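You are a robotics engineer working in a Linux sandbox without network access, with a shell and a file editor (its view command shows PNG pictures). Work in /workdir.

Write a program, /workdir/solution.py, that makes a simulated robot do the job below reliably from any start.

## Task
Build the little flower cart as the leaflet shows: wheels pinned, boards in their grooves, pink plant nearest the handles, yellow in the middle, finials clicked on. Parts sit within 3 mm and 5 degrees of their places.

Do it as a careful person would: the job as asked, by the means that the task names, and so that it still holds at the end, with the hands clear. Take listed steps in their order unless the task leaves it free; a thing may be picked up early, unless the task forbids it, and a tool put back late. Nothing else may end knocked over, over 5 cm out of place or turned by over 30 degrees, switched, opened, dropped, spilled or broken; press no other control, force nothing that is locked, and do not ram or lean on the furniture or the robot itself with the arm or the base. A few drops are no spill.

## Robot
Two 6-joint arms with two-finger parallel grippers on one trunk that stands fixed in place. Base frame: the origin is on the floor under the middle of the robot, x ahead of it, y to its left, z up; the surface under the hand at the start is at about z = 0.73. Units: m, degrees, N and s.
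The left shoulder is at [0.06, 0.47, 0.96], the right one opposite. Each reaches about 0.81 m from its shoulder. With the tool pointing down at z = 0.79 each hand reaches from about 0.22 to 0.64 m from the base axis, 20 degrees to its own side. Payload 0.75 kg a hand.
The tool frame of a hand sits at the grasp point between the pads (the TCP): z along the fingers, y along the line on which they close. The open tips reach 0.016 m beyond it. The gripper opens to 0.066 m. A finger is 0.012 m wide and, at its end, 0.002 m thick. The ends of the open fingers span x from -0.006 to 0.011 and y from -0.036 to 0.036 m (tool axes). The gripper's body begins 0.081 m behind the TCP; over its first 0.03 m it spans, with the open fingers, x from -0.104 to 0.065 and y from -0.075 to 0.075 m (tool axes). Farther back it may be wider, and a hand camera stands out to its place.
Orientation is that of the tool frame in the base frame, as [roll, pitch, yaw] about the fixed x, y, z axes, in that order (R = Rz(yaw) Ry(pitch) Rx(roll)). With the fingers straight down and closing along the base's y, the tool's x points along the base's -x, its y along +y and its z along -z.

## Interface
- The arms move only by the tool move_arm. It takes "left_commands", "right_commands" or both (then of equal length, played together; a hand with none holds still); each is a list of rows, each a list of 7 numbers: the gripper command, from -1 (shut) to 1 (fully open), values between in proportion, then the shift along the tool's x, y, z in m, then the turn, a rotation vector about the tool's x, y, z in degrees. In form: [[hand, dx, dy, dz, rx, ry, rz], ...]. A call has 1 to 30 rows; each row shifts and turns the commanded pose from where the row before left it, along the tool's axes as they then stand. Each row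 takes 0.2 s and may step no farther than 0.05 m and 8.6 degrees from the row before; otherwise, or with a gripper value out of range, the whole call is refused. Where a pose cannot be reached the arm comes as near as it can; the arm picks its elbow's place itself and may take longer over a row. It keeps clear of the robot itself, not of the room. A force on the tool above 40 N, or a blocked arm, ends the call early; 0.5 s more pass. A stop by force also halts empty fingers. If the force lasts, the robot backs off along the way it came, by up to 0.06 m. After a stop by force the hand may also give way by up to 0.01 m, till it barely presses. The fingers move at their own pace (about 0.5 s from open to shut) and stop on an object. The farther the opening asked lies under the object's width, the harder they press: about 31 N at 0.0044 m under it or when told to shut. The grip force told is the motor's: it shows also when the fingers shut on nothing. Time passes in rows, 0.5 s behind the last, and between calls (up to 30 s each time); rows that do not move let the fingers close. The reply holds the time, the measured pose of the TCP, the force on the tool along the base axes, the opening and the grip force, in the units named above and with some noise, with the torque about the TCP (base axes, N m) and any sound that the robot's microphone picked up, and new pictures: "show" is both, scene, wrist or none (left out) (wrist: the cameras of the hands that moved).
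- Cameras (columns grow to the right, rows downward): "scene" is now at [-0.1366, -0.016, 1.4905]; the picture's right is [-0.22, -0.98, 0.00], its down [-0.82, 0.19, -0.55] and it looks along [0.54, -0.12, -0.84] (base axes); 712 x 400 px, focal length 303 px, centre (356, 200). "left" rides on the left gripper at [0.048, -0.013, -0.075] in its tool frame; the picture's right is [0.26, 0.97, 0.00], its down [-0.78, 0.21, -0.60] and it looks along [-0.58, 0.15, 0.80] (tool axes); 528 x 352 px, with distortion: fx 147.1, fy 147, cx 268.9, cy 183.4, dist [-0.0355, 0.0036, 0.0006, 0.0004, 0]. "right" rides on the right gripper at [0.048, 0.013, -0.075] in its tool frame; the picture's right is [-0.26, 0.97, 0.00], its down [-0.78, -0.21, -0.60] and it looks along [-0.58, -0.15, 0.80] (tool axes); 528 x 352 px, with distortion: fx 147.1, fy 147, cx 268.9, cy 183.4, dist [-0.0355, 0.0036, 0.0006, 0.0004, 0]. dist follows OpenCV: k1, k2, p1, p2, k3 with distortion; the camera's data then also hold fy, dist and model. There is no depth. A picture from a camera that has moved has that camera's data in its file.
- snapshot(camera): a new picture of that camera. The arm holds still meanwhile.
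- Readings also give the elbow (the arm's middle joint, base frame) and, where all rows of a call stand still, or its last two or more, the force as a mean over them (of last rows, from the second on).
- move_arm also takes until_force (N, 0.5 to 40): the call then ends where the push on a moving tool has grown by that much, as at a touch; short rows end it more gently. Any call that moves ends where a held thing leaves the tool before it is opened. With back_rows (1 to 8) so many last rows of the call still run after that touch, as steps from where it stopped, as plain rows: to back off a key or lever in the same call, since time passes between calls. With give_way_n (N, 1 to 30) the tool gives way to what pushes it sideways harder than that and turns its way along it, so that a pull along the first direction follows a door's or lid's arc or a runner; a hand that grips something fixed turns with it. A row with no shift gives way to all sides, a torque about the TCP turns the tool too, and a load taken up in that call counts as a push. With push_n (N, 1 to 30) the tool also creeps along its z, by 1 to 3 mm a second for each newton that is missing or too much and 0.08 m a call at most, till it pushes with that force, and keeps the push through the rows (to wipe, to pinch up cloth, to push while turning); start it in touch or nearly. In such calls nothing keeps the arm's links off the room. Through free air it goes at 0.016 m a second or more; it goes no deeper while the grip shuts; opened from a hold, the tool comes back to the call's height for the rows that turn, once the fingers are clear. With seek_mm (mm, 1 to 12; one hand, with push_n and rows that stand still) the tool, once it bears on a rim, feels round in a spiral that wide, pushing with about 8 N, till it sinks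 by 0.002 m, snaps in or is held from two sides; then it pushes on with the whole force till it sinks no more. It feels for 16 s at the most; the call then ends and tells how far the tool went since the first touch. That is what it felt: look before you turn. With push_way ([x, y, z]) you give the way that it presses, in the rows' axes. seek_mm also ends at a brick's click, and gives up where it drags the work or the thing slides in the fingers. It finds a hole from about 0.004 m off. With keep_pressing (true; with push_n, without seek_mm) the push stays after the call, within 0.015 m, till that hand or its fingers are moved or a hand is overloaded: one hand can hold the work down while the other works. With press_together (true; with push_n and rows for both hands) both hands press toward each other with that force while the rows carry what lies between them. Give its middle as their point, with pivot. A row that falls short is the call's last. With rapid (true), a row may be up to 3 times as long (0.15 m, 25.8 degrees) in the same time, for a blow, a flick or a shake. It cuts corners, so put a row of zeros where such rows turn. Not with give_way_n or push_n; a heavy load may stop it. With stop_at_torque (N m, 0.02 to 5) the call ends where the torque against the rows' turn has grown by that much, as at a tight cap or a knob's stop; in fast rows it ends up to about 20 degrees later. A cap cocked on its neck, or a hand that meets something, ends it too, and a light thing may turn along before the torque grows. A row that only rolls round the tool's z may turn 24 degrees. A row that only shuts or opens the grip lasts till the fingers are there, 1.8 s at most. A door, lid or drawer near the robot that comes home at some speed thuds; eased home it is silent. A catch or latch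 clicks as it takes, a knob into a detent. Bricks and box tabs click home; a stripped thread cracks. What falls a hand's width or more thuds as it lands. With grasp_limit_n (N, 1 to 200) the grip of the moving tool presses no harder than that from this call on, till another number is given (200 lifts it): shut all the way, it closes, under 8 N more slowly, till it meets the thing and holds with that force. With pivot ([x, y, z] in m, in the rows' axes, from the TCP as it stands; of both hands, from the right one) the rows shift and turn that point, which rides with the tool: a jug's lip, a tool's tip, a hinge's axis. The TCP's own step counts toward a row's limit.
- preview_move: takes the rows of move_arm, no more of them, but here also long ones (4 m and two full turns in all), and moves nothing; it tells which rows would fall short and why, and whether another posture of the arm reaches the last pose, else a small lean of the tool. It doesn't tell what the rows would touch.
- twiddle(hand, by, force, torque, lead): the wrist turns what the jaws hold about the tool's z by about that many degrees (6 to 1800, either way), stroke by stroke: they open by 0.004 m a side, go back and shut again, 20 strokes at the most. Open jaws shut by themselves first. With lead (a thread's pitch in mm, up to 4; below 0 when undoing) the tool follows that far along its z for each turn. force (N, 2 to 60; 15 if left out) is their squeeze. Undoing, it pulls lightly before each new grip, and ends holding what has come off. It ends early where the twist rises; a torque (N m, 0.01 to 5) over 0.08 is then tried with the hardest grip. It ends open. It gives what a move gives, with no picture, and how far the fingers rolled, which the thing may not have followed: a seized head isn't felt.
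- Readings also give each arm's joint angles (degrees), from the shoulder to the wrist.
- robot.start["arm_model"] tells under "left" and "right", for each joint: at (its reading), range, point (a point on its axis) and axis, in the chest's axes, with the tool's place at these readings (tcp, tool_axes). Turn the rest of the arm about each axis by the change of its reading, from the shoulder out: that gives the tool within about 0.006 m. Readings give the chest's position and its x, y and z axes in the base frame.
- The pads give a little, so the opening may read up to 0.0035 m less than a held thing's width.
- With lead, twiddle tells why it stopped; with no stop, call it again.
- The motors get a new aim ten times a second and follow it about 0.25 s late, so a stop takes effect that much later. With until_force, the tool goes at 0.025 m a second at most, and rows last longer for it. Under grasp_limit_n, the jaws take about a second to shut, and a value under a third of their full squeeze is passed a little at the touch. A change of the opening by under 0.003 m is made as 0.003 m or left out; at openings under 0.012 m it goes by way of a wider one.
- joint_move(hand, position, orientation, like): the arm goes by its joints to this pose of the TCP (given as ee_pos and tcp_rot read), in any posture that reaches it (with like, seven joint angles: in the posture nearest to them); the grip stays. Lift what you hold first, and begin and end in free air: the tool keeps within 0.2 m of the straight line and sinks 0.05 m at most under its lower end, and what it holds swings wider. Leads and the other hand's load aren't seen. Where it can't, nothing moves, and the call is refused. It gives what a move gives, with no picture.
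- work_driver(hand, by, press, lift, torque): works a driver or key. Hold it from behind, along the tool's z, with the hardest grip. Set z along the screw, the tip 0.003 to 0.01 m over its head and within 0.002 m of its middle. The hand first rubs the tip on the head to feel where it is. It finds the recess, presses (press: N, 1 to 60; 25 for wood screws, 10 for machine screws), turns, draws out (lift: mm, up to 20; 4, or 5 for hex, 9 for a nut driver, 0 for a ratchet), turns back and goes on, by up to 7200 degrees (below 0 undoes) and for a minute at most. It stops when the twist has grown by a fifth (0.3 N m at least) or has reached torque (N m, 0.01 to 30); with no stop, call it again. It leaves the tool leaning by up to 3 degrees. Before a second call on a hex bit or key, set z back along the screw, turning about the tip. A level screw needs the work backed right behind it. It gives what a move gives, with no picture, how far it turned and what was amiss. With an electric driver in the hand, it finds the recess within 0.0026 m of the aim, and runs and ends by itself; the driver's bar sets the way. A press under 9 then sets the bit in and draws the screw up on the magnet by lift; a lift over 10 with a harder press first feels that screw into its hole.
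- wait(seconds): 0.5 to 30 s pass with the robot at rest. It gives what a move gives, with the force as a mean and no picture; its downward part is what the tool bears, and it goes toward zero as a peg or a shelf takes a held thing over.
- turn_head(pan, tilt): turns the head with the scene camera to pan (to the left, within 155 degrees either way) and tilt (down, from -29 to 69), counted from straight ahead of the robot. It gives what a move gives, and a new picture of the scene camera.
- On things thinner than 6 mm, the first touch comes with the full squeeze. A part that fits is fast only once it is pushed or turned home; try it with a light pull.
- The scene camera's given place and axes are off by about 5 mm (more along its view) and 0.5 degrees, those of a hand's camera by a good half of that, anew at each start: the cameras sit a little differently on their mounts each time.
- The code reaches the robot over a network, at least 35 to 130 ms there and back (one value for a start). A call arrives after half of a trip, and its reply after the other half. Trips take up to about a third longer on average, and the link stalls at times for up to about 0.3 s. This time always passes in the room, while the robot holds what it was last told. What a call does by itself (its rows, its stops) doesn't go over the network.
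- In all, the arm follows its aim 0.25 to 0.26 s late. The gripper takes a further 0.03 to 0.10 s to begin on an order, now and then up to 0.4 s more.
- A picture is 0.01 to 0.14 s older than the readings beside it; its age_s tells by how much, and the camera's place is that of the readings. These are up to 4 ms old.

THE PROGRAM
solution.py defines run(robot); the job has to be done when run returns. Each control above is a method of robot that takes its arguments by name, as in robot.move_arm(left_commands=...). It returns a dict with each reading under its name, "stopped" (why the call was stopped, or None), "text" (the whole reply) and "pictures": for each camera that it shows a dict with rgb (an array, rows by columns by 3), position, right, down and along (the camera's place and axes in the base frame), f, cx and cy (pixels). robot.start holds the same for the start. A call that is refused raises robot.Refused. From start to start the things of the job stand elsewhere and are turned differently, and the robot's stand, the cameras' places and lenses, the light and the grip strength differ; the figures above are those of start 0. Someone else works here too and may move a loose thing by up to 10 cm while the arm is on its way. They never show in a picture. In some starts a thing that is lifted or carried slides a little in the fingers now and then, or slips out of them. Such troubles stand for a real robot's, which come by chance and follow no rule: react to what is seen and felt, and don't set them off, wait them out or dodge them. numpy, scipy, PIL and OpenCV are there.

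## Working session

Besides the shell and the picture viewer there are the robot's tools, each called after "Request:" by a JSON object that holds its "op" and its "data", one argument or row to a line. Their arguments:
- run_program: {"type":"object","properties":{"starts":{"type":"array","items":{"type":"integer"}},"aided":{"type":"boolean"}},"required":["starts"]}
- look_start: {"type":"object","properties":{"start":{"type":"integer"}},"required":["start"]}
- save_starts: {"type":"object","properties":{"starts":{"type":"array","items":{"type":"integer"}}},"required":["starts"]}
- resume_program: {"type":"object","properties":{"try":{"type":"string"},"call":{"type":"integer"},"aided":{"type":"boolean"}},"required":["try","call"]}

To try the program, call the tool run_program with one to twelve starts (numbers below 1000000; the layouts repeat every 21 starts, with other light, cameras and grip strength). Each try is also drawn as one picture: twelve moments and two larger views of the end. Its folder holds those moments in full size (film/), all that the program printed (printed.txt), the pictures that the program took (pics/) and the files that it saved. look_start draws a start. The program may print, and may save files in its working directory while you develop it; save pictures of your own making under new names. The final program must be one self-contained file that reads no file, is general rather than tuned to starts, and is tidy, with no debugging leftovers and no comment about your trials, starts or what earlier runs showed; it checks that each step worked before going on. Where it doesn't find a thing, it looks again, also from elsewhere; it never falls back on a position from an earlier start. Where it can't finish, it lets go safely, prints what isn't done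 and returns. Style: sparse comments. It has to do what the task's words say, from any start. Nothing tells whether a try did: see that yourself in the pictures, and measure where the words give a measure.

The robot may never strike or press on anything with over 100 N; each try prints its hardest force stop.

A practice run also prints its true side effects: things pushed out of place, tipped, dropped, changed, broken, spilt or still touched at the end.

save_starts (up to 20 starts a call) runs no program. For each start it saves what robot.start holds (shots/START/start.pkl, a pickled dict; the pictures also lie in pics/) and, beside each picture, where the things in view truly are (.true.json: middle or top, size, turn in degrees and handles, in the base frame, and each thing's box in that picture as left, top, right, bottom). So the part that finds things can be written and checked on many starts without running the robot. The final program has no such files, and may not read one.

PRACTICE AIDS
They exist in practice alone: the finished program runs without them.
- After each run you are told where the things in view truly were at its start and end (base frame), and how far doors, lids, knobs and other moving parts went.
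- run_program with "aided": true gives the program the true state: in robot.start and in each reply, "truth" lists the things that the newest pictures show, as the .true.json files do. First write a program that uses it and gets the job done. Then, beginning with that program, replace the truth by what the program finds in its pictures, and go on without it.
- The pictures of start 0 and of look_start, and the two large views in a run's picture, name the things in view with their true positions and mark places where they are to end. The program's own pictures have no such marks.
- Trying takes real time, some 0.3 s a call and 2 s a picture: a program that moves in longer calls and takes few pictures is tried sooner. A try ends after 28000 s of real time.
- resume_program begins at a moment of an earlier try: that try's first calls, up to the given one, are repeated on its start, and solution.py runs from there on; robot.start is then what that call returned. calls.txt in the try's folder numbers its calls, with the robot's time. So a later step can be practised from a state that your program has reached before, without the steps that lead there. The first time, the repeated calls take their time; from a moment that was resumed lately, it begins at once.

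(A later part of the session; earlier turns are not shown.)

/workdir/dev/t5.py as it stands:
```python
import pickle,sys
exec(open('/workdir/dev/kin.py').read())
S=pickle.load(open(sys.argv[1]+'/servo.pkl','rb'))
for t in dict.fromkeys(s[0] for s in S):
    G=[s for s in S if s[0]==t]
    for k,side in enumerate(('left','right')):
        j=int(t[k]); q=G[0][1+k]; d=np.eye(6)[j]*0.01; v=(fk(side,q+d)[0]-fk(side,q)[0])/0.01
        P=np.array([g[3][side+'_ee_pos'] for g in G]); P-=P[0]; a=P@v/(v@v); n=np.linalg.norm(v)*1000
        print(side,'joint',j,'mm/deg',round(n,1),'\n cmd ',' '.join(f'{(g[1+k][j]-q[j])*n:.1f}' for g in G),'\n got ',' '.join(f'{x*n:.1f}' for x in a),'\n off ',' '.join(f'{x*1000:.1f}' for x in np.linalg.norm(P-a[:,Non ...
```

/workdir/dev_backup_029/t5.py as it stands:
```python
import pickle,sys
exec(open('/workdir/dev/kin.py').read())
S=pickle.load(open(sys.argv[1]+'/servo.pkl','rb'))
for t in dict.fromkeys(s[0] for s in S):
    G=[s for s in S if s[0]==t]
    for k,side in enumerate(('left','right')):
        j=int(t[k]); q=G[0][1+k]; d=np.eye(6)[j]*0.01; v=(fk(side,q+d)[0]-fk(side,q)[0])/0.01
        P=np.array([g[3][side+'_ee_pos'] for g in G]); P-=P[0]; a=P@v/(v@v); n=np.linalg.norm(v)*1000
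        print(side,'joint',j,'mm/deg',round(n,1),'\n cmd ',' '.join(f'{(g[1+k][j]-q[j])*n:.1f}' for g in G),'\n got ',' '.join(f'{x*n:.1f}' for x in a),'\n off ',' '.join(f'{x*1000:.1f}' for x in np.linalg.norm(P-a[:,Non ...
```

```bash
cd /workdir && cat dev/off.py dev/wrap.py dev/lg.sh dev/ov.py dev/sm.py dev/build.py; ls runs | tail -30
```

```text
"""offline dry run: perfect servo, perfect vision"""
exec(open('/workdir/dev/lib.py').read())
exec(open('/workdir/dev/wrap.py').read())
LAST=99; VERBOSE=0; SAVE_STATES=0; RESUME=HOOK=None; SAVE_CK=False; LOGF=sys.stdout
class Fake:
    Refused=Exception
    def __init__(s,n):
        s.start=pickle.load(open(f'/workdir/shots/{n}/start.pkl','rb')); s.r={k:v for k,v in s.start.items() if k!='pictures'}; s.r['stopped']=None; s.job=None; s.r['text']=''
    def set(s,side,T):
        a=[x for x in s.job.arms if x.side==side][0]; q=solve(a.shoulder,T)
        s.r[side+'_ee_pos']=T[:3,3]; s.r[side+'_tcp_rot']=Rotation.from_matrix(T[:3,:3]).as_euler('xyz',degrees=True); s.r[side+'_joint angles']=np.insert(q*a.signs,2,0)
    def sync(s,job):
        s.job=job
        for a in job.arms: s.set(a.side,chain(a.shoulder,a.q)[2]); s.r[a.side+'_finger_gap']=a.gap; a.reply=s.r
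    def out(s,dt): s.r['time']+=dt; return dict(s.r)
    def joint_move(s,hand,position,orientation,like):
        s.set(hand,pose(position,Rotation.from_euler('xyz',orientation,degrees=True).as_matrix())); return s.out(0.9)
    def move_arm(s,**k):
        for side in ('left','right'):
            rows=k.get(side+'_commands'); T=told_pose(s.r,side)
            if rows is None: continue
            for r in rows: T=T@pose(r[1:4],turn(np.array(r[4:])*DEG))
            s.set(side,T); g=(rows[-1][0]+1)*0.033
            s.r[side+'_finger_gap']=g if g>0 else s.width; n=len(rows)
        return s.out(0.7+0.2*n)
    def wait(s,seconds): return s.out(seconds)
    def turn_head(s,**k): return s.out(1)
    def snapshot(s,camera): return {'pictures':s.start['pictures']}
def dry():
    Servo.lag=lambda s,q,w: np.zeros(6); Servo.learn=lambda *a: None
    def fit(s,*things,doubting=()):
        f=s.trace(*things); found=[t for t,n in zip(things,f.edges.seen) if n>5]
        if found: s.world.correct(f.J,f.noise,f.y,f.foreseen())
        s.found+=found; return found
    Sight.fit=fit; Sight.presence=lambda s,t: 0.6
    def find(s,part,sight,near=None): part.inspected=True; return True
    Eyes.find=find; Eyes.glance=lambda s: None
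    def click(s): s.slots[-1].fast=s.slots[-2].fast=True
    f=Job.click_finials
    def cf(s):
        try: f(s)
        except Trouble as e:
            if 'clicked' not in str(e): raise
        click(s)
    cf.__name__='click_finials'; Job.click_finials=cf
    before(Job,'grip',lambda s,m: setattr(SPY.robot,'width',m.grasp.width))
    global flush
    def flush():
        s=CUR['sight']; CUR['sight']=None
        if s is not None and VERBOSE: print('  @%d %s:'%(s.n,s.camera.name),' '.join(s.lines))
def checkpoint(run,step):
    global SPY
    SPY=Spy(Fake(0)); job=unpack(pickle.load(open(glob.glob(f'/workdir/runs/{run}*/ck{step:02d}.pkl')[0],'rb'))[2]); upgrade(job); SPY.robot.sync(job); return job
import re,ast
def layout(s):
    L=[]
    for f in glob.glob(f'/workdir/shots/{s}/pics/*.true.json')+glob.glob(f'/workdir/shots/{s}/*.true.json'):
        d=json.load(open(f)); L+=d if isinstance(d,list) else d.get('things',[])
    if s<10:
        for x in pickle.load(open(f'/workdir/runs/011_start{s}/log.pkl','rb')):
            for r in x:
                if isinstance(r,dict) and r.get('truth'): L+=r['truth']
    U=[]
    for t in L:
        if 'centre' in t and not any(u['name']==t['name'] and np.linalg.norm(np.subtract(u['centre'],t['centre']))<0.02 for u in U): U.append(t)
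    return U
def from_truth(s):
    global SPY
    SPY=Spy(Fake(s)); job=Job(SPY); SPY.robot.sync(job); L=layout(s); get=lambda n:[t for t in L if t['name']==n]
    flat=lambda t:pose((*t['centre'][:2],TABLE),rz(t['yaw'])); sg=sigmas((1,1,0.1),(0.05,0.05,0.3)); miss=[]
    job.canopy.set(None,flat(get('striped canopy')[0]),sg); job.cart.set(None,flat(get('cart chassis')[0])@pose((0.02,0,0)),sg)
    for p,c in zip(job.parts[2:5],PLANTS): p.set(None,flat(get(c+' potted plant')[0]),sg)
    F=get('ball finial')
    for p,t in zip(job.parts[5:7],F+[dict(centre=[0.6,0.5-0.1*i,0.739],yaw=50) for i in range(2)]): p.set(None,pose(t['centre'],rz(t['yaw']+180)@ry(81)),sg)
    W=get('wheel rack'); B=get('board rack'); wh=get('cart wheel'); po=get('canopy pole'); sb=get('side board'); tb=get('tail board')
    if W: T=flat(W[0])
    elif len(wh)==2: T=pose((*np.mean([t['centre'][:2] for t in wh],0),TABLE),rz(wh[0]['yaw']))@pose((0.045,0,0))
    elif len(po)==2: T=pose((*np.mean([t['centre'][:2] for t in po],0),TABLE),rz(po[0]['yaw']))@pose((-0.065,0,0))
    else: T=pose((0.58,-0.27,TABLE),rz(-88)); miss.append('W')
    job.racks[0].set(None,T,sg)
    if B: T=flat(B[0])
    elif tb: T=flat(tb[0])@pose((0,-0.05,0))
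    elif len(sb)==2: T=pose((*np.mean([t['centre'][:2] for t in sb],0),TABLE),rz(sb[0]['yaw']))@pose((0,0.025,0))
    else: T=pose((0.47,0.31,TABLE),rz(-88)); miss.append('B')
    job.racks[1].set(None,T,sg)
    lying=[t for t in get('linch pin') if t['centre'][2]<0.745]; pins=[p for p in job.parts if p.name=='linch pin']
    for p,t in zip(pins,lying): p.set(None,pose(t['centre'],rz(t['yaw'])@ry(90))@pose((0,0,0.0015)),sg)
    for p in job.parts+job.racks: p.inspected=True
    job.surveyed=True
    for a in job.arms:
        a.stands_at(pose(a.shoulder*(1,1.17,1)+(0.24,0,0.09),ry(180)))
        job.world.reset(a.k_offsets,np.eye(6)*(0.15*DEG)**2); job.world.reset(a.camera.k,np.diag(sigmas(0.4,0.15)**2))
    SPY.robot.sync(job); job.info='W %s lying %d finials %d %s'%(show(job.racks[0].T),len(lying),len(F),miss); return job
def picture(run,n):
    """the picture behind overlay number n"""
    d=glob.glob(f'/workdir/runs/{run}*')[0]
    os_=sorted(int(f[-8:-4]) for f in glob.glob(d+'/o*.jpg')); ps=sorted(glob.glob(d+'/pics/*.png'),key=lambda f:int(os.path.basename(f).split('_')[0]))
    calls=[l.split() for l in open(d+'/calls.txt')]; snaps=[int(c[0]) for c in calls if c[-1]=='snapshot']
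    k=len(snaps)-snaps.index(n); return load(ps[-k])
def sight_at(job,run,n,gap=None):
    v=picture(run,n); name=v.path.split('_')[-1][:-4]
    if name=='scene': s=Sight(job.world,job.head,v)
    else:
        a=job.arms[name=='right']; a.stands_at(v.told@inv(a.mount))
        if gap is not None:
            a.gap=gap
            for sg,f in zip((-1,1),a.fingers): f.T=pose((0,sg*gap/2,0))
        s=Sight(job.world,a.camera,v)
    s.lines=[]; s.Es=[]; s.n=n; return s

def look_at(job,run,n,*parts,gap=0.066):
    s=sight_at(job,run,n,gap); job.sight=lambda arm=None: s; SPY.n=n; CUR['sight']=s
    if s.camera is not job.head: job.look(s.camera.parent,*parts)
    return s

# ======================================================================== development only
import pickle, time, os, sys, traceback, glob
from PIL import Image
import warnings; warnings.simplefilter('ignore')
class Spy:
    Refused = Exception
    def __init__(s, robot, n=0): s.robot, s.n, s.start, s.t, s.Refused, s.truth = robot, n, robot.start, 0, robot.Refused, {}
    def __getattr__(s, name):
        if name.startswith('__'): raise AttributeError(name)
        def call(**k):
            r = getattr(s.robot, name)(**k); s.n += 1; s.t = r.get('time', s.t)
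            if name == 'snapshot' and r.get('truth'): spot(r['truth'])
            if r.get('stopped'): note('STOP', r['stopped'])
            snd = [l for l in r.get('text', '').split('\n') if 'sound' in l.lower() or 'heard' in l.lower() or 'microphone' in l.lower()]
            if snd: note('SOUND', snd)
            return r
        return call
    def __getstate__(s): return {'n': s.n}
TRUTH = []; KNOWN = {}; JOB = [None]
def spot(truth):
    TRUTH.append((SPY.n, truth))
    for t in truth:
        if 'centre' not in t: continue
        c = np.array(t['centre']); old = KNOWN.setdefault(t['name'], [])
        if any(np.linalg.norm(c - o) < 0.006 for o in old): continue
        held = JOB[0] and any(a.load and np.linalg.norm(a.load.middle() - c) < 0.03 for a in JOB[0].arms)
        placed = JOB[0] and any(p.found() and np.linalg.norm(p.middle() - c) < 0.015 for p in JOB[0].parts + JOB[0].racks)
        if old and not held and not placed: note('TRUTH', t['name'], mm(c), t.get('yaw'))
        old.append(c)
SPY = None; T0 = time.process_time()
def note(*a): print('#%d %.0fs' % (SPY.n, SPY.t), *a, file=LOGF, flush=True)
def show(T): return '[%.1f %.1f %.1f | %.1f %.1f %.1f]' % (*T[:3, 3] * 1000, *Rotation.from_matrix(T[:3, :3]).as_euler('xyz', degrees=True))
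def mm(v): return np.array2string(np.asarray(v) * 1000, precision=1, suppress_small=True, separator=',').replace(' ', '').replace('\n', '')
def traced(cls, name, after):
    f = getattr(cls, name)
    @functools.wraps(f)
    def g(self, *a, **k):
        r = f(self, *a, **k); after(r, self, *a, **k); return r
    setattr(cls, name, g)
def before(cls, name, pre):
    f = getattr(cls, name)
    @functools.wraps(f)
    def g(self, *a, **k):
        pre(self, *a, **k); return f(self, *a, **k)
    setattr(cls, name, g)
CUR = {'sight': None}
def flush():
    s = CUR['sight']; CUR['sight'] = None
    if s is None: return
    print('  @%d %s:' % (s.n, s.camera.name), ' '.join(s.lines), file=LOGF, flush=True)
    sc = 2; im = cv2.resize(s.view.rgb.clip(0, 255).astype(np.uint8), None, fx=sc, fy=sc, interpolation=cv2.INTER_CUBIC)
    for uv, nn, res in s.Es:
        for k, (p, n) in enumerate(zip(uv, nn)):
            t = np.array([n[1], -n[0]]) * 0.5; a = ((p + 0.5 - t) * sc - 0.5) * 16; b = ((p + 0.5 + t) * sc - 0.5) * 16
            col = (0, 255, 255) if res is None else ((0, 255, 0) if abs(res[k]) < 0.5 else (255, 255, 0) if abs(res[k]) < 1.0 else (255, 0, 255))
            cv2.line(im, tuple(int(x) for x in a), tuple(int(x) for x in b), col, 1, cv2.LINE_AA, 4)
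    Image.fromarray(im[::-1, ::-1] if s.camera.name != 'scene' else im).save('o%04d.jpg' % s.n, quality=88)
def new_sight(r, self, arm=None):
    flush(); r.n, r.lines, r.Es = SPY.n, [], []; CUR['sight'] = r
    if SAVE_STATES: pickle.dump(pack(self), open('s%04d.pkl' % SPY.n, 'wb'))
FITS = []
traced(Fit, 'run', lambda r, f, *a: FITS.append(f))
before(Sight, 'fit', lambda s, *a, **k: FITS.clear())
def on_fit(found, s, *things, doubting=()):
    if not FITS or not hasattr(s, 'lines'): return
    f = FITS[-1]
    if len(FITS) > 1:
        took = f.good.any() and f.match > FITS[0].match + 0.05 + 2 / FITS[0].seen and f.score > 1.15 * FITS[0].score + 2
        s.lines.append('{%s %.2f>%.2f}' % ('BOLD' if took else 'no', FITS[0].match, f.match)); f = f if took else FITS[0]
    if things[0].name == 'finger': s.lines.append('f%.2f' % f.match)
    else:
        for k, t in enumerate(things):
            s.lines.append('%s%s %.2f/%.0f~%.1f' % ('' if f.good[k] else '!', t.name.replace(' rack', 'R').split()[0][:6], f.matches[k], f.edges.seen[k], 1000 * np.linalg.norm(f.y[6 * k + 6:6 * k + 9] - (carried(f.cam, f.bodies[f.wanted[k]][1]) @ f.y[:6])[:3])))
        s.lines.append(';')
    if f.seen > 2:
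        uv = f.pixels(f.y)[0]
        for k in range(len(things)):
            m = f.edges.owner == k; s.Es.append((uv[m], f.edges.normal[m], np.where(f.like > 0.04, f.miss, 9)[m] if f.good[k] else None))
traced(Eyes, 'sight', new_sight); traced(Sight, 'fit', on_fit)
traced(Sight, 'presence', lambda r, s, t: s.lines.append('(%s %.2f)' % (t.name.split()[0][:6], r)) if hasattr(s, 'lines') else 0)
before(Job, 'recover', lambda s: (flush(), note('RECOVER', LASTT[0])))
LASTT = ['']
def _t(s, m): Exception.__init__(s, m); LASTT[0] = m
Trouble.__init__ = _t
traced(Eyes, 'find', lambda r, s, part, *a, **k: note('find', part.name, r and show(part.pose())))
before(Job, 'grip', lambda s, m: (flush(), note('TAKE', m.part.name, m.arm.side, 'cost %.1f g%d skew %d' % (m.cost, m.g, m.grasp.skew), show(m.part.pose()), 'tilt %.0f %.0f' % tuple(angle(x.tools[m.g, t][:3, 2], -EZ) for x, t in zip((m.source, m.target), m.picks)))))
traced(Arm, 'jaws', lambda r, a, gap, **k: note('gap %.1f' % (a.gap * 1000)) if gap == 0 else 0)
traced(Arm, 'glide', lambda r, a, T, *x, **k: note('glide', a.side[0], 'miss', mm(a.miss(T, PAD)), 'F', np.round(a.reply[a.side + '_ft_force']).astype(int).tolist()) if VERBOSE else 0)
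traced(Fitting, 'measure', lambda r, s, t=False: (flush(), note('touch' if t else 'measure', mm(s.shifts - s.out * s.slot.depth), 'doubt %.2f' % (s.doubt() * 1000) if not t else '')))
traced(Fitting, 'release', lambda r, s: (flush(), note('RELEASED', s.slot.name, mm(s.shifts), show(s.part.T))))
traced(Fitting, 'watch', lambda r, s: note('watch', len(s.cameras), '%.0f' % (1000 * np.linalg.norm(s.cameras[-1].camera.pose()[:3, 3] - s.part.middle()))))
traced(Arm, 'press', lambda r, a, q, n: note('press', a.side[0], n, mm(a.miss(a.tool(q), PAD)), a.reply[a.side + '_ft_force'], mm(a.gap)))
before(Part, 'level', lambda s: note('tipped', show(s.T)) if angle(s.T[:3, 2], EZ) > 0.7 else 0)
class Pack(pickle.Pickler):
    def persistent_id(s, o): return NAMES.get(id(o))
class Unpack(pickle.Unpickler):
    def persistent_load(s, k): return SHARED[k] if k != 'robot' else SPY
SHARED = {k: v for k, v in list(globals().items()) if isinstance(v, (Shape, type)) and getattr(v, '__module__', __name__) == Shape.__module__}
SHARED.update({'F%d' % i: v for i, v in enumerate(FINGERS)}); SHARED.update({'P' + k: v for k, v in PLANTS.items()}); SHARED.update({'K' + k: v for k, v in KINDS.items()})
SHARED.update({'G%s%d' % (k, i): g for k, v in KINDS.items() for i, g in enumerate(v.grasps)})
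NAMES = {id(v): k for k, v in SHARED.items()}
def pack(job):
    import io
    def enc(o):
        if id(o) in NAMES: return ('@', NAMES[id(o)])
        if o is SPY: return ('@', 'robot')
        if isinstance(o, View): return ('@', 'view', o.f, o.c, o.dist, o.size)
        if isinstance(o, Kind): return ('@', 'none')
        if type(o).__name__ in SHARED and not isinstance(o, type):
            if id(o) not in objs:
                objs[id(o)] = None; objs[id(o)] = (type(o).__name__, {k: enc(v) for k, v in vars(o).items() if k not in ('reply',)})
            return ('@', 'obj', id(o))
        if isinstance(o, list): return [enc(x) for x in o]
        if isinstance(o, dict): return {k: enc(v) for k, v in o.items()}
        return o
    objs = {}; root = enc(job); return root, objs
def unpack(data):
    SHARED.setdefault("Gmissing", None)
    root, objs = data; made = {k: object.__new__(SHARED[v[0]]) for k, v in objs.items()}
    def dec(o):
        if isinstance(o, tuple) and len(o) > 1 and isinstance(o[0], str) and o[0] == '@':
            if o[1] == 'obj': return made[o[2]]
            if o[1] == 'view': v = object.__new__(View); v.f, v.c, v.dist, v.size = o[2:]; return v
            return SPY if o[1] == 'robot' else None if o[1] == 'none' else SHARED.get(o[1])
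        if isinstance(o, list): return [dec(x) for x in o]
        if isinstance(o, dict): return {k: dec(v) for k, v in o.items()}
        return o
    for k, v in objs.items(): made[k].__dict__.update(dec(v[1]))
    for o in made.values():
        if type(o).__name__ == 'Part' and o.kind is None: o.kind = KINDS[o.name]
    return dec(root)
def upgrade(job):
    new = leaflet_steps()
    for a, b in zip(new, job.slots): a.part, a.fast = b.part, b.fast
    for p in job.parts + job.racks: p.__dict__.setdefault('last_seen', None)
    job.slots = new; d = job.__dict__; d.setdefault('checked', False); d.setdefault('tugged', False); job.world.__dict__.setdefault('berth', 0.015); d.setdefault('surveyed', job.cart.found())
    d.setdefault('station', job.cart.pose() if job.cart.found() and job.cart.T[0, 3] < 0.39 else None)
class Enough(BaseException): pass
def step_index(job):
    words, action = next(job.undone(), ('', None))
    if action is None: return 19
    if isinstance(action, functools.partial): return 2 + job.slots.index(action.args[0])
    return {'survey': 0, 'bring_cart': 1, 'click_finials': 17, 'check': 18}[action.__name__]
DONE = set()
def on_step(job, *a):
    i = step_index(job); flush()
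    if i not in DONE:
        DONE.add(i); note('STEP', i, 'cpu %.0f' % (time.process_time() - T0))
        if SAVE_CK: pickle.dump((SPY.n, i, pack(job)), open('ck%02d.pkl' % i, 'wb'))
    if i > LAST: raise Enough()
SAVE_CK = True
for name in ('survey', 'bring_cart', 'fill', 'click_finials', 'check'): before(Job, name, on_step)
traced(Eyes, 'sits', lambda r, s, p, *a: (flush(), note('SITS', p.name, r)))
real_run = run
def run(robot):
    global SPY, LOGF, Job
    LOGF = open('log.txt', 'w'); SPY = Spy(robot, RESUME[0] if RESUME else 0)
    if RESUME:
        job = unpack(RESUME[2]); upgrade(job)
        if HOOK: HOOK(job)
    else: job = Job(SPY)
    JOB[0] = job; Job = lambda robot: job
    try:
        real_run(SPY); flush(); note('END', step_index(job), [(s.name[:4], mm(offset(s.T, inv(job.cart.pose()) @ s.part.pose())[:3])) for s in job.slots if s.filled() and job.cart.found()])
    except Enough: print('ended at step', step_index(job))
    except Exception:
        flush(); note(traceback.format_exc()); print('failed', traceback.format_exc()[-200:])
    pickle.dump(TRUTH, open('truth.pkl', 'wb'))
#!/bin/bash
# lg.sh RUN from to
awk -v a=$2 -v b=$3 '{ if (match($0,/^ *[#@][0-9]+/)) { n=substr($0,RSTART,RLENGTH); gsub(/[ #@]/,"",n); n+=0 } if (n>=a && n<=b) print }' $(ls -d /workdir/runs/$1 /workdir/runs/$1* 2>/dev/null | head -1)/log.txt | cut -c1-${4:-200}
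"""ov.py RUN n1 n2 ... [crop=x0,y0,x1,y1] [scale=s] [raw=1] -> pics/a.png"""
import sys,glob,numpy as np
from PIL import Image, ImageDraw
o=dict(a.split('=') for a in sys.argv[2:] if '=' in a); d=glob.glob('/workdir/runs/%s*'%sys.argv[1])[0]; ims=[]
for n in [a for a in sys.argv[2:] if '=' not in a]:
    if 'raw' in o:
        f=glob.glob(d+'/pics/%03d_*.png'%int(n))[0]; im=Image.open(f).convert('RGB'); im=im.resize((im.width*2,im.height*2),Image.BICUBIC)
        if 'scene' not in f: im=im.rotate(180)
    else: im=Image.open(d+'/o%04d.jpg'%int(n))
    if 'crop' in o: im=im.crop(tuple(map(int,o['crop'].split(','))))
    s=float(o.get('scale',1)); im=im.resize((int(im.width*s),int(im.height*s)),Image.BICUBIC); ImageDraw.Draw(im).text((4,4),n,fill=(255,255,0)); ims.append(im)
c=int(o.get('cols',2)); w,h=max(i.width for i in ims),max(i.height for i in ims); S=Image.new('RGB',(w*min(c,len(ims)),h*((len(ims)+c-1)//c)))
for k,i in enumerate(ims): S.paste(i,(k%c*w,k//c*h))
S.save('/workdir/pics/a.png')
"""sm.py RUN : compact summary"""
import sys,glob,re
for pat in sys.argv[1:]:
  for d in sorted(glob.glob(f'/workdir/runs/{pat}*')):
    try: L=open(d+'/log.txt').read().split('\n')
    except OSError: continue
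    out=last=''
    for l in L:
        m=re.match(r'#(\d+) \S+ (\S+) ?(.*)',l)
        if not m: continue
        n,k,r=m.groups()
        if k=='STEP': out+=' |%s@%s'%(r.split()[0],n)
        elif k=='TAKE': x=re.match(r'(.*) (left|right) cost (\S+) .* tilt (\d+) (\d+)',r); out+=' %s:%s%s'%(x[1][:4],x[2][0],x[3])
        elif k=='touch': out+='.'
        elif k=='watch': out+='w' if r[0]=='2' else '-'
        elif k=='tipped': out+='t'
        elif k=='SOUND': out+='<%s>'%r[9:-2]
        elif k=='TRUTH' and (int(n)<45 or 'leaflet' in r) or k=='STOP' and 'left the tool' in r: pass
        elif k=='END': out+=' END%s@%s'%(r.split()[0],n)
        elif k in('RECOVER','STOP','TRUTH','Traceback','NOTE'):
            r=r.replace('the held thing left the tool; the commanded pose is now the measured one','SLIP')
            out+=' *' if r==last else '\n   %s@%s %s'%(k[:3],n,r[:80])+' ::'; last=r
        elif k=='find' and 'False' in r: out+='?'
        elif k=='RELEASED':
            v=max(abs(float(x)) for x in re.findall(r'-?\d+\.\d*',r.split(']]')[0]))
            if v>1.2: out+='(%.1f)'%v
    print(d.split('/')[-1],re.sub(r'\n  \n','\n',out).rstrip())
"""build.py [final] [last=N] [resume=RUN:STEP] [verbose=1] [hook=file] [states=1]"""
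import sys,glob,pickle,base64,zlib
o=dict(a.split('=') if '=' in a else (a,1) for a in sys.argv[1:])
src=''.join(open(f).read() for f in sorted(glob.glob('/workdir/dev/[0-9][0-9]_*.py')))
if 'final' not in o:
    src+=open('/workdir/dev/wrap.py').read()+'\nLAST=%s; VERBOSE=%s; SAVE_STATES=%s; RESUME=HOOK=None\n'%(o.get('last',99),o.get('verbose',0),o.get('states',0))
    if 'resume' in o:
        r,s=o['resume'].split(':'); f=glob.glob(f'/workdir/runs/{r}*/ck{int(s):02d}.pkl')[0]; b=open(f,'rb').read()
        print(f,'call',pickle.loads(b)[0]); src+='import base64,zlib\nRESUME=pickle.loads(zlib.decompress(base64.b64decode(%r)))\n'%base64.b64encode(zlib.compress(b))
    if 'hook' in o: src+=open(o['hook']).read()
compile(src,'solution.py','exec'); open('/workdir/solution.py','w').write(src)
018_start1
019_start1
020_start1
021_start1
022_start1
023_start1
024_start1
025_start1
026_start1
027_start1
028_start1
029_start0
029_start2
029_start4
030_start11
030_start13
030_start2
030_start22
030_start27
030_start7
031_start10
031_start12
031_start14
031_start16
031_start18
031_start19
031_start3
031_start5
031_start8
031_start9
```

```bash
cd /workdir && cat layouts.txt | head -80; cat dev/dryall.py dev/why.py; ls /tmp/*.py
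```

```text
== 0 [0.3378, 0.1016, 0.9869] [0.3356, -0.249, 1.0252] [-12.8, 56.7] [-0.1366 -0.016   1.4905] 303.0 147.1 [-0.0003, 0.0, 0.96]
   ball finial [0.597, 0.479, 0.739] [0.018, 0.018, 0.024] -61.0 81 {}
   ball finial [0.607, 0.045, 0.739] [0.018, 0.018, 0.024] 159.0 81 {}
   board rack [0.473, 0.312, 0.739] [0.195, 0.13, 0.018] -87.0 0 {}
   canopy pole [0.557, -0.336, 0.813] [0.01, 0.01, 0.154] -88.0 0 {}
   canopy pole [0.617, -0.334, 0.813] [0.01, 0.01, 0.154] -88.0 0 {}
   cart chassis [0.443, 0.021, 0.777] [0.28, 0.184, 0.094] 89.0 0 {}
   cart wheel [0.552, -0.227, 0.782] [0.074, 0.074, 0.022] -88.0 90 {}
   cart wheel [0.612, -0.224, 0.782] [0.074, 0.074, 0.022] -88.0 90 {}
   pink potted plant [0.468, -0.198, 0.766] [0.046, 0.046, 0.072] -85.0 0 {}
   purple potted plant [0.361, -0.244, 0.766] [0.046, 0.046, 0.072] 62.0 0 {}
   side board [0.423, 0.309, 0.755] [0.172, 0.006, 0.038] -87.0 0 {}
   side board [0.473, 0.312, 0.755] [0.172, 0.006, 0.038] -87.0 0 {}
   striped canopy [0.625, 0.213, 0.754] [0.242, 0.11, 0.049] -93.0 0 {}
   tail board [0.522, 0.315, 0.755] [0.076, 0.006, 0.038] -87.0 0 {}
   wheel rack [0.584, -0.27, 0.743] [0.18, 0.1, 0.027] -88.0 0 {}
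   yellow potted plant [0.321, -0.331, 0.766] [0.046, 0.046, 0.072] -66.0 0 {}
== 1 [0.2772, 0.0816, 1.0755] [0.3086, -0.1713, 1.0828] [17.5, 61.5] [-0.1434  0.0201  1.4847] 252.8 147.1 [0.0001, -0.0002, 0.9602]
   ball finial [0.388, 0.384, 0.739] [0.018, 0.018, 0.024] 123.0 81 {}
   canopy pole [0.565, -0.308, 0.813] [0.01, 0.01, 0.154] -112.0 0 {}
   canopy pole [0.62, -0.331, 0.813] [0.01, 0.01, 0.154] -112.0 0 {}
   cart chassis [0.512, 0.028, 0.777] [0.28, 0.184, 0.094] -90.0 0 {}
   cart wheel [0.606, -0.206, 0.782] [0.074, 0.074, 0.022] -112.0 90 {}
   cart wheel [0.662, -0.229, 0.782] [0.074, 0.074, 0.022] -112.0 90 {}
   pink potted plant [0.362, -0.104, 0.766] [0.046, 0.046, 0.072] 44.0 0 {}
   purple potted plant [0.324, -0.193, 0.766] [0.046, 0.046, 0.072] -1.0 0 {}
   side board [0.473, 0.294, 0.755] [0.172, 0.006, 0.038] -88.0 0 {}
   side board [0.523, 0.296, 0.755] [0.172, 0.006, 0.038] -88.0 0 {}
   striped canopy [0.67, 0.185, 0.754] [0.242, 0.11, 0.049] -90.0 0 {}
   tail board [0.573, 0.298, 0.755] [0.076, 0.006, 0.038] -88.0 0 {}
   yellow potted plant [0.32, -0.336, 0.766] [0.046, 0.046, 0.072] 90.0 0 {}
== 2 [0.2791, 0.0733, 1.0594] [0.3235, -0.1408, 1.0372] [17.5, 61.2] [-0.1432  0.0202  1.485 ] 240.7 147.1 [-0.0, 0.0, 0.9597]
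   board rack [0.425, 0.353, 0.739] [0.195, 0.13, 0.018] -99.0 0 {}
   canopy pole [0.572, -0.358, 0.813] [0.01, 0.01, 0.154] -86.0 0 {}
   canopy pole [0.631, -0.354, 0.813] [0.01, 0.01, 0.154] -86.0 0 {}
   cart chassis [0.48, 0.059, 0.777] [0.28, 0.184, 0.094] -83.0 0 {}
   cart wheel [0.564, -0.249, 0.782] [0.074, 0.074, 0.022] -86.0 90 {}
   cart wheel [0.624, -0.245, 0.782] [0.074, 0.074, 0.022] -86.0 90 {}
   pink potted plant [0.411, -0.171, 0.766] [0.046, 0.046, 0.072] 176.0 0 {}
   purple potted plant [0.228, -0.233, 0.766] [0.046, 0.046, 0.072] -97.0 0 {}
   side board [0.376, 0.36, 0.755] [0.172, 0.006, 0.038] -99.0 0 {}
   side board [0.425, 0.353, 0.755] [0.172, 0.006, 0.038] -99.0 0 {}
   striped canopy [0.67, 0.185, 0.754] [0.242, 0.11, 0.049] -90.0 0 {}
   tail board [0.475, 0.346, 0.755] [0.076, 0.006, 0.038] -99.0 0 {}
   wheel rack [0.597, -0.292, 0.743] [0.18, 0.1, 0.027] -86.0 0 {}
   yellow potted plant [0.44, -0.373, 0.766] [0.046, 0.046, 0.072] 97.0 0 {}
== 3 [0.2727, 0.095, 1.0548] [0.3786, -0.174, 0.9877] [3.4, 51.0] [-0.1289  0.0047  1.498 ] 330.7 147.1 [-0.0001, 0.0001, 0.9598]
   ball finial [0.506, 0.491, 0.739] [0.018, 0.018, 0.024] 143.0 81 {}
   ball finial [0.523, -0.013, 0.739] [0.018, 0.018, 0.024] 106.0 81 {}
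   canopy pole [0.618, -0.177, 0.813] [0.01, 0.01, 0.154] -91.0 0 {}
   canopy pole [0.678, -0.178, 0.813] [0.01, 0.01, 0.154] -91.0 0 {}
   cart chassis [0.363, 0.062, 0.777] [0.28, 0.184, 0.094] 80.0 0 {}
   cart wheel [0.621, -0.067, 0.782] [0.074, 0.074, 0.022] -91.0 90 {}
   cart wheel [0.681, -0.068, 0.782] [0.074, 0.074, 0.022] -91.0 90 {}
   linch pin [0.515, -0.28, 0.736] [0.012, 0.012, 0.035] -179.0 90 {}
   linch pin [0.563, -0.173, 0.736] [0.012, 0.012, 0.035] -98.0 90 {}
   pink potted plant [0.474, -0.136, 0.766] [0.046, 0.046, 0.072] 13.0 0 {}
   purple potted plant [0.443, -0.217, 0.766] [0.046, 0.046, 0.072] -78.0 0 {}
   side board [0.346, 0.33, 0.755] [0.172, 0.006, 0.038] -82.0 0 {}
   side board [0.395, 0.337, 0.755] [0.172, 0.006, 0.038] -82.0 0 {}
   striped canopy [0.591, 0.26, 0.754] [0.242, 0.11, 0.049] -104.0 0 {}
   tail board [0.445, 0.344, 0.755] [0.076, 0.006, 0.038] -82.0 0 {}
   yellow potted plant [0.386, -0.362, 0.766] [0.046, 0.046, 0.072] -170.0 0 {}
== 4 [0.3361, 0.1089, 1.0165] [0.3197, -0.7209, 0.981] [8.8, 60.1] [-0.1395  0.0105  1.4864] 326.6 147.1 [-0.0, -0.0, 0.96]
   ball finial [0.576, 0.495, 0.739] [0.018, 0.018, 0.024] -61.0 81 {}
   ball finial [0.671, 0.378, 0.739] [0.018, 0.018, 0.024] 37.0 81 {}
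   candelabra foot [0.505, -0.715, 0.789] [0.127, 0.127, 0.119] -90.0 0 {}
   canopy pole [0.566, -0.312, 0.813] [0.01, 0.01, 0.154] -117.0 0 {}
   canopy pole [0.62, -0.339, 0.813] [0.01, 0.01, 0.154] -117.0 0 {}
   cart chassis [0.34, 0.04, 0.777] [0.28, 0.184, 0.094] -73.0 0 {}
   cart wheel [0.616, -0.214, 0.782] [0.074, 0.074, 0.022] -117.0 90 {}
   cart wheel [0.67, -0.242, 0.782] [0.074, 0.074, 0.022] -117.0 90 {}
   drip pan [0.45, -0.845, 0.736] [0.05, 0.05, 0.012] -90.0 0 {}
   pink potted plant [0.583, 0.033, 0.766] [0.046, 0.046, 0.072] 100.0 0 {}
   purple potted plant [0.477, -0.276, 0.766] [0.046, 0.046, 0.072] -2.0 0 {}
   side board [0.347, 0.327, 0.755] [0.172, 0.006, 0.038] -91.0 0 {}
   side board [0.397, 0.325, 0.755] [0.172, 0.006, 0.038] -91.0 0 {}
   striped canopy [0.598, 0.217, 0.754] [0.242, 0.11, 0.049] -78.0 0 {}
   tail board [0.447, 0.324, 0.755] [0.076, 0.006, 0.038] -91.0 0 {}
   yellow potted plant [0.34, -0.259, 0.766] [0.046, 0.046, 0.072] -6.0 0 {}
exec(open('/workdir/dev/off.py').read())
import io,warnings; warnings.simplefilter('ignore')
dry(); V='-v' in sys.argv
for s in [int(a) for a in sys.argv[1:] if a.isdigit()]:
    job=from_truth(s); LOGF=io.StringIO(); t0=time.time(); err=''; cpu=[]
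    while True:
        words,step=next(job.undone(),(0,None))
        if not step: break
        t=time.time()
        try: step()
        except Trouble as e: err='FAILED %s: %s'%(words,e); break
        cpu.append(round(time.time()-t))
    L=LOGF.getvalue().split('\n'); takes=[]
    for l in L:
        m=re.search(r'TAKE (.*) (left|right) cost (\S+) g\d+ skew (\S+) .* tilt (\d+) (\d+)',l)
        if m: takes.append('%s:%s%s(%s/%s)'%(m[1][:3],m[2][0],m[3],m[5],m[6]))
        m=re.search(r'watch (\d) (\d+)',l)
        if m: takes[-1]+='w'+(m[2] if m[1]=='2' else '!!')
    print(s,err,'calls',SPY.n,'cpu',cpu,'\n   ',' '.join(takes),flush=True)
    if V: print('\n'.join(l for l in L if 'measure' not in l and 'touch' not in l))
exec(open('/tmp/t5.py').read().split('job=from_truth(5)')[0])
import io
def limits(job,site):
    out=[]
    for a in job.arms:
        q=a.postures(site.stops); over=np.maximum(LOWEST-q,q-HIGHEST); m=np.nan_to_num(over.max(-1).max(0),nan=99); m[site.tools[...,2,2]>-0.35]=99
        for i in np.argsort(m.ravel())[:3]:
            g,t=np.unravel_index(i,m.shape); out.append((m[g,t].round(1),a.side,int(g),int(t),q[0,g,t].round(0).tolist(),site.tools[g,t][:3,2].round(2).tolist()))
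    [print('   L',*o) for o in sorted(out)[:3]]
def run_to_failure(s):
    global LOGF
    job=from_truth(s); LOGF=io.StringIO()
    try:
        while True:
            i=step_index(job); words,step=next(job.undone(),(0,None))
            if not step: return job,None
            step()
    except Trouble as e: print(s,i,e); return job,job.slots[i-2]
if __name__=='__main__':
    dry()
    for s in map(int,sys.argv[1:]):
        job,slot=run_to_failure(s)
        for p in job.parts if slot else ():
            if p.name==slot.name and not p.rides_on(job.cart):
                why(job,p); limits(job,job.source(p))
                for site in job.source(p),job.slot_site(p,slot):
                    cheapest(job.arms,[(0,[(site,site)])])
                    for a in job.arms:
                        for g in range(len(p.kind.grasps)) if len(p.kind.grasps)<20 else ():
                            while site.cost(a)[g].min()<np.inf and not site.check(a,g,site.cost(a)[g].argmin()): pass
                        if len(p.kind.grasps)<20: print('  ',a.side,site.cost(a).min(1).round(1))
/tmp/a.py
/tmp/b.py
/tmp/b1.py
/tmp/b2.py
/tmp/c.py
/tmp/d.py
/tmp/e.py
/tmp/e1.py
/tmp/e2.py
/tmp/e3.py
/tmp/e4.py
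/tmp/e5.py
/tmp/exp.py
/tmp/h.py
/tmp/hook.py
/tmp/near.py
/tmp/t.py
/tmp/t1.py
/tmp/t2.py
/tmp/t3.py
/tmp/t4.py
/tmp/t5.py
/tmp/t6.py
/tmp/t7.py
/tmp/t8.py
/tmp/v1.py
/tmp/v2.py
/tmp/v3.py
```

```bash
cd /workdir && python dev/sm.py 031_start9 031_start14 031_start19 | cut -c1-260; grep -n "find linch" runs/031_start14/log.txt | cut -c1-100 | head -40
```

```text
031_start9  |0@0 |1@42 chas:l0.4 |2@98 whee:r0.1.........
   REC@186 the wheel sticks ::... |3@235 whee:r0.5.... |4@296??????????????????????????????
   REC@493 the linch pin is not to be seen ::??????????????????????? *????????????? linc:r0.8
   REC@697 the linch pin is not where it was ::?????????????????????? END4@833
031_start14  |0@0? |1@40 pink:r0.0 purp:r0.0 fini:l0.0 chas:l1.1 |2@217? whee:r0.2w... |3@299? whee:r0.2w... |4@376????????????????????????? linc:r0.5
   REC@514 the linch pin is not where it was ::??????????????? linc:r0.5 *??????????????? linc:r0.5 *??????????????????????????
   REC@840 the linch pin is not to be seen ::??????????????????????????? *???????????????? linc:r0.5 END4@1062
031_start19  |0@0 |1@40 purp:r0.0 chas:l0.1 chas:r0.3 |2@184 whee:r0.2... |3@242 whee:r0.5.... |4@305??????? linc:r2.2 linc:r4.3w.. linc:r0.9w.. |5@542 pole:r0.2
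   TRU@593 canopy pole [514.,-391.,735.] -84.0 :: linc:r5.4w.. |6@668? tail:l0.7w.... |7@780 side:l0.2w.... |8@890 side:l0.3w..... |9@1013? pink:r0.4w.. |10@1086 yell:r0.0w.. |11@1172 purp:r0.0w.. |12@1240 pole:r0.9w.. |13@1328
   REC@1329 no hand can get at the pole :: * * * * * * * * * * END13@1377
111:#386 496s find linch pin False
114:#387 496s find linch pin False
116:#392 508s find linch pin False
118:#396 514s find linch pin False
120:#400 522s find linch pin False
122:#405 535s find linch pin False
124:#409 544s find linch pin False
126:#413 551s find linch pin False
128:#421 576s find linch pin False
130:#429 601s find linch pin False
132:#437 627s find linch pin [387.8 -178.9 736.0 | -1.6 90.0 84.9]
137:#449 665s find linch pin False
140:#450 665s find linch pin False
142:#455 677s find linch pin False
144:#459 682s find linch pin False
146:#463 690s find linch pin False
148:#468 703s find linch pin False
150:#472 712s find linch pin False
152:#476 719s find linch pin False
154:#484 743s find linch pin False
156:#492 770s find linch pin False
158:#500 795s find linch pin [672.6 -155.0 736.0 | -178.7 90.0 -97.0]
168:#527 880s find linch pin False
171:#531 891s find linch pin False
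178:#544 924s find linch pin False
180:#549 935s find linch pin False
182:#553 942s find linch pin False
184:#558 954s find linch pin False
186:#566 980s find linch pin False
188:#571 986s find linch pin False
190:#578 1005s find linch pin False
192:#583 1016s find linch pin False
194:#589 1029s find linch pin False
196:#597 1054s find linch pin [387.2 -179.2 736.0 | -179.2 90.0 -91.5]
205:#619 1136s find linch pin False
208:#623 1146s find linch pin False
215:#636 1179s find linch pin False
217:#641 1190s find linch pin False
219:#645 1198s find linch pin False
221:#650 1210s find linch pin False
```

```bash
cd /workdir && dev/lg.sh 031_start14 376 530 170 | grep -v "find linch pin False" | head -60; python dev/ov.py 031_start14 387 392 396 400 scale=0.62
```

```text
#376 476s RELEASED wheel [[0.2,0.3,-0.2],[0.1,0.3,-0.2]] [40.2 -61.9 38.8 | -3.0 -90.0 92.9]
#376 476s STEP 4 cpu 45
#377 476s find finial False
  @377 scene: (wheel 0.00) (board 0.40) (canopy 0.54) (chassi 0.36) (pink 0.61) (yellow 0.54) (purple 0.50) (finial 0.28)
  @382 right: f0.99 wheelR 0.88/143~1.0 purple 0.59/46~1.1 pole 0.87/71~1.4 pole 0.75/97~1.4 ; (linch -0.66)
#382 485s SITS linch pin False
#386 496s find finial False
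  @386 scene: (wheel 0.73) (board 0.38) (canopy 0.59) (chassi 0.63) (pink 0.61) (yellow 0.50) (purple 0.52) (finial 0.28) linch 0.62/10~0.6 ; (linch 0.03)
#387 496s find finial False
  @387 scene: (wheel 0.73) (board 0.38) (canopy 0.59) (chassi 0.63) (pink 0.62) (yellow 0.50) (purple 0.51) (finial 0.28) linch 0.61/10~0.8 ; (linch 0.03)
  @392 right: f0.97 wheelR 0.91/142~0.7 chassi 0.82/143~0.7 !pink 0.32/27~0.3 purple 0.69/39~0.4 wheel 0.79/10~0.8 pole 0.96/31~0.6 wheel 0.69/17~0.7 pole 0.94/18~0.7 ;
  @396 right: f0.96 wheelR 0.89/128~0.2 pink 0.71/65~0.3 yellow 0.69/20~0.3 purple 0.44/21~0.3 pole 0.81/65~0.2 pole 0.64/49~0.2 ; !linch 0.48/29~0.4 ; !linch 0.32/27~1.2
  @400 right: f0.96 wheelR 0.65/144~0.4 boardR 0.73/12~1.0 canopy 0.84/221~0.9 chassi 0.79/12~0.3 wheel 0.69/23~0.2 ; !linch 0.41/19~0.6 ;
  @405 right: f0.93 wheelR 0.90/44~0.8 pink 0.91/32~0.8 yellow 0.69/30~0.9 purple 0.91/24~0.8 wheel 0.69/7~0.8 ; !linch 0.17/16~3.7 ; !linch 0.05/13~0.3 ;
  @409 right: f0.92 wheelR 0.82/150~0.5 yellow 0.56/48~0.8 pole 0.85/67~0.5 ;
  @413 right: f0.84 wheelR 0.82/24~0.7 ; !linch 0.27/30~2.2 ; !linch 0.11/33~2.2 ;
  @421 left: f0.98 wheelR 0.97/124~0.3 boardR 0.88/33~0.2 canopy 0.99/145~0.3 chassi 0.79/594~0.6 yellow 0.77/10~0.7 purple 0.93/21~0.5 wheel 0.71/56~0.5 pole 0.90/21~0.4
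  @429 right: f0.95 wheelR 0.71/52~0.3 boardR 0.76/27~0.2 canopy 0.94/249~0.4 chassi 0.67/335~0.3 !wheel 0.25/114~0.2 side 0.52/15~0.2 tail 0.54/18~0.2 ; !linch 0.32/19~1
#437 627s find linch pin [387.8 -178.9 736.0 | -1.6 90.0 84.9]
  @437 left: f0.99 wheelR 0.87/52~0.8 boardR 0.99/45~1.0 canopy 0.99/190~0.6 chassi 0.86/87~0.6 purple 0.86/14~0.8 wheel 0.52/102~0.5 ; linch 0.54/22~2.9 ; (linch 0.31)
  @445 right: f1.00 wheelR 0.68/133~0.4 boardR 0.93/61~0.4 canopy 0.81/171~0.3 purple 0.67/77~0.4 pole 0.69/9~0.5 side 0.47/14~0.4 side 0.52/16~0.4 tail 0.80/9~0.4 ; (lin
#445 653s SITS linch pin False
#449 665s find finial False
  @449 scene: (wheel 0.73) (board 0.38) (canopy 0.59) (chassi 0.62) (pink 0.62) (yellow 0.50) (purple 0.51) (finial 0.29) (linch 0.02)
#450 665s find finial False
  @450 scene: (wheel 0.73) (board 0.38) (canopy 0.60) (chassi 0.62) (pink 0.62) (yellow 0.50) (purple 0.51) (finial 0.28) (linch 0.01)
  @455 right: f0.98 wheelR 0.84/147~0.5 chassi 0.81/152~0.4 !pink 0.28/27~0.4 purple 0.83/38~0.4 wheel 0.53/13~0.4 pole 1.00/33~0.5 wheel 0.91/15~0.4 pole 0.94/18~0.6 ;
  @459 right: f0.97 wheelR 0.87/138~0.5 pink 0.59/65~0.4 yellow 0.75/20~0.5 !purple 0.37/21~0.4 pole 0.84/65~0.4 pole 0.67/49~0.5 ;
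  @463 right: f0.96 wheelR 0.65/153~0.4 boardR 0.89/12~0.2 canopy 0.86/215~0.4 chassi 0.87/11~0.3 wheel 0.59/23~0.4 ; !linch 0.34/19~1.7 ;
  @468 right: f0.95 wheelR 0.92/42~1.0 chassi 0.91/6~1.0 pink 0.91/32~0.8 yellow 0.74/32~0.8 purple 0.92/23~0.9 wheel 0.56/7~0.9 ; !linch 0.32/11~2.8 ; !linch 0.00/15~2.4
  @472 right: f0.93 wheelR 0.83/157~0.3 yellow 0.53/49~0.6 pole 0.87/68~0.4 ;
  @476 right: f0.90 wheelR 0.92/28~0.7 ; !linch 0.25/33~18.1 ; !linch 0.11/31~2.2 ;
  @484 left: f0.97 wheelR 0.97/128~0.2 boardR 0.88/34~0.5 canopy 1.00/145~0.3 chassi 0.79/592~0.4 yellow 0.81/10~0.3 purple 0.93/21~0.3 wheel 0.72/57~0.4 pole 0.92/21~0.2
  @492 right: f0.95 wheelR 0.67/52~0.2 boardR 0.92/26~0.7 canopy 0.94/249~0.3 chassi 0.69/334~0.5 !wheel 0.24/113~0.4 side 0.52/15~0.6 tail 0.72/18~0.5 ; !linch 0.59/17~1
#500 795s find linch pin [672.6 -155.0 736.0 | -178.7 90.0 -97.0]
  @500 left: f0.99 wheelR 0.83/54~1.0 boardR 0.92/45~1.2 canopy 0.98/193~0.9 chassi 0.80/85~0.5 purple 0.79/14~0.9 wheel 0.46/102~0.5 ; linch 0.68/25~0.6 ; (linch 0.23)
#500 795s TAKE linch pin right cost 0.5 g22 skew 0 [387.7 -178.9 736.0 | -1.5 90.0 85.0] tilt 2 2
  @509 right: f0.86 wheelR 0.93/172~0.3 boardR 0.83/41~0.4 chassi 0.77/80~0.1 purple 0.68/91~0.2 wheel 0.93/24~0.1 side 0.78/12~0.4 ; {no 0.42>0.42} linch 0.42/41~1.5 ; (
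  @514 right: f0.88 wheelR 0.90/133~0.2 boardR 0.95/14~0.2 chassi 0.81/46~0.2 purple 0.75/81~0.2 wheel 0.86/22~0.2 ; {no 0.38>0.39} !linch 0.38/44~0.5 ;
#514 853s RECOVER the linch pin is not where it was
#521 868s find finial False
  @521 scene: (wheel 0.74) (board 0.38) (canopy 0.59) (chassi 0.62) (pink 0.61) (yellow 0.49) (purple 0.52) (finial 0.28) (linch 0.04) (linch 0.06)
#522 868s find finial False
  @522 scene: (wheel 0.73) (board 0.38) (canopy 0.59) (chassi 0.63) (pink 0.62) (yellow 0.50) (purple 0.51) (finial 0.28) (linch 0.03) (linch 0.06)
  @527 right: f0.96 wheelR 0.88/195~0.2 boardR 0.95/31~0.3 canopy 0.96/123~0.3 chassi 0.73/99~0.1 purple 0.68/47~0.2 wheel 0.76/53~0.1 side 0.69/10~0.3 side 0.72/9~0.3 ; 
```

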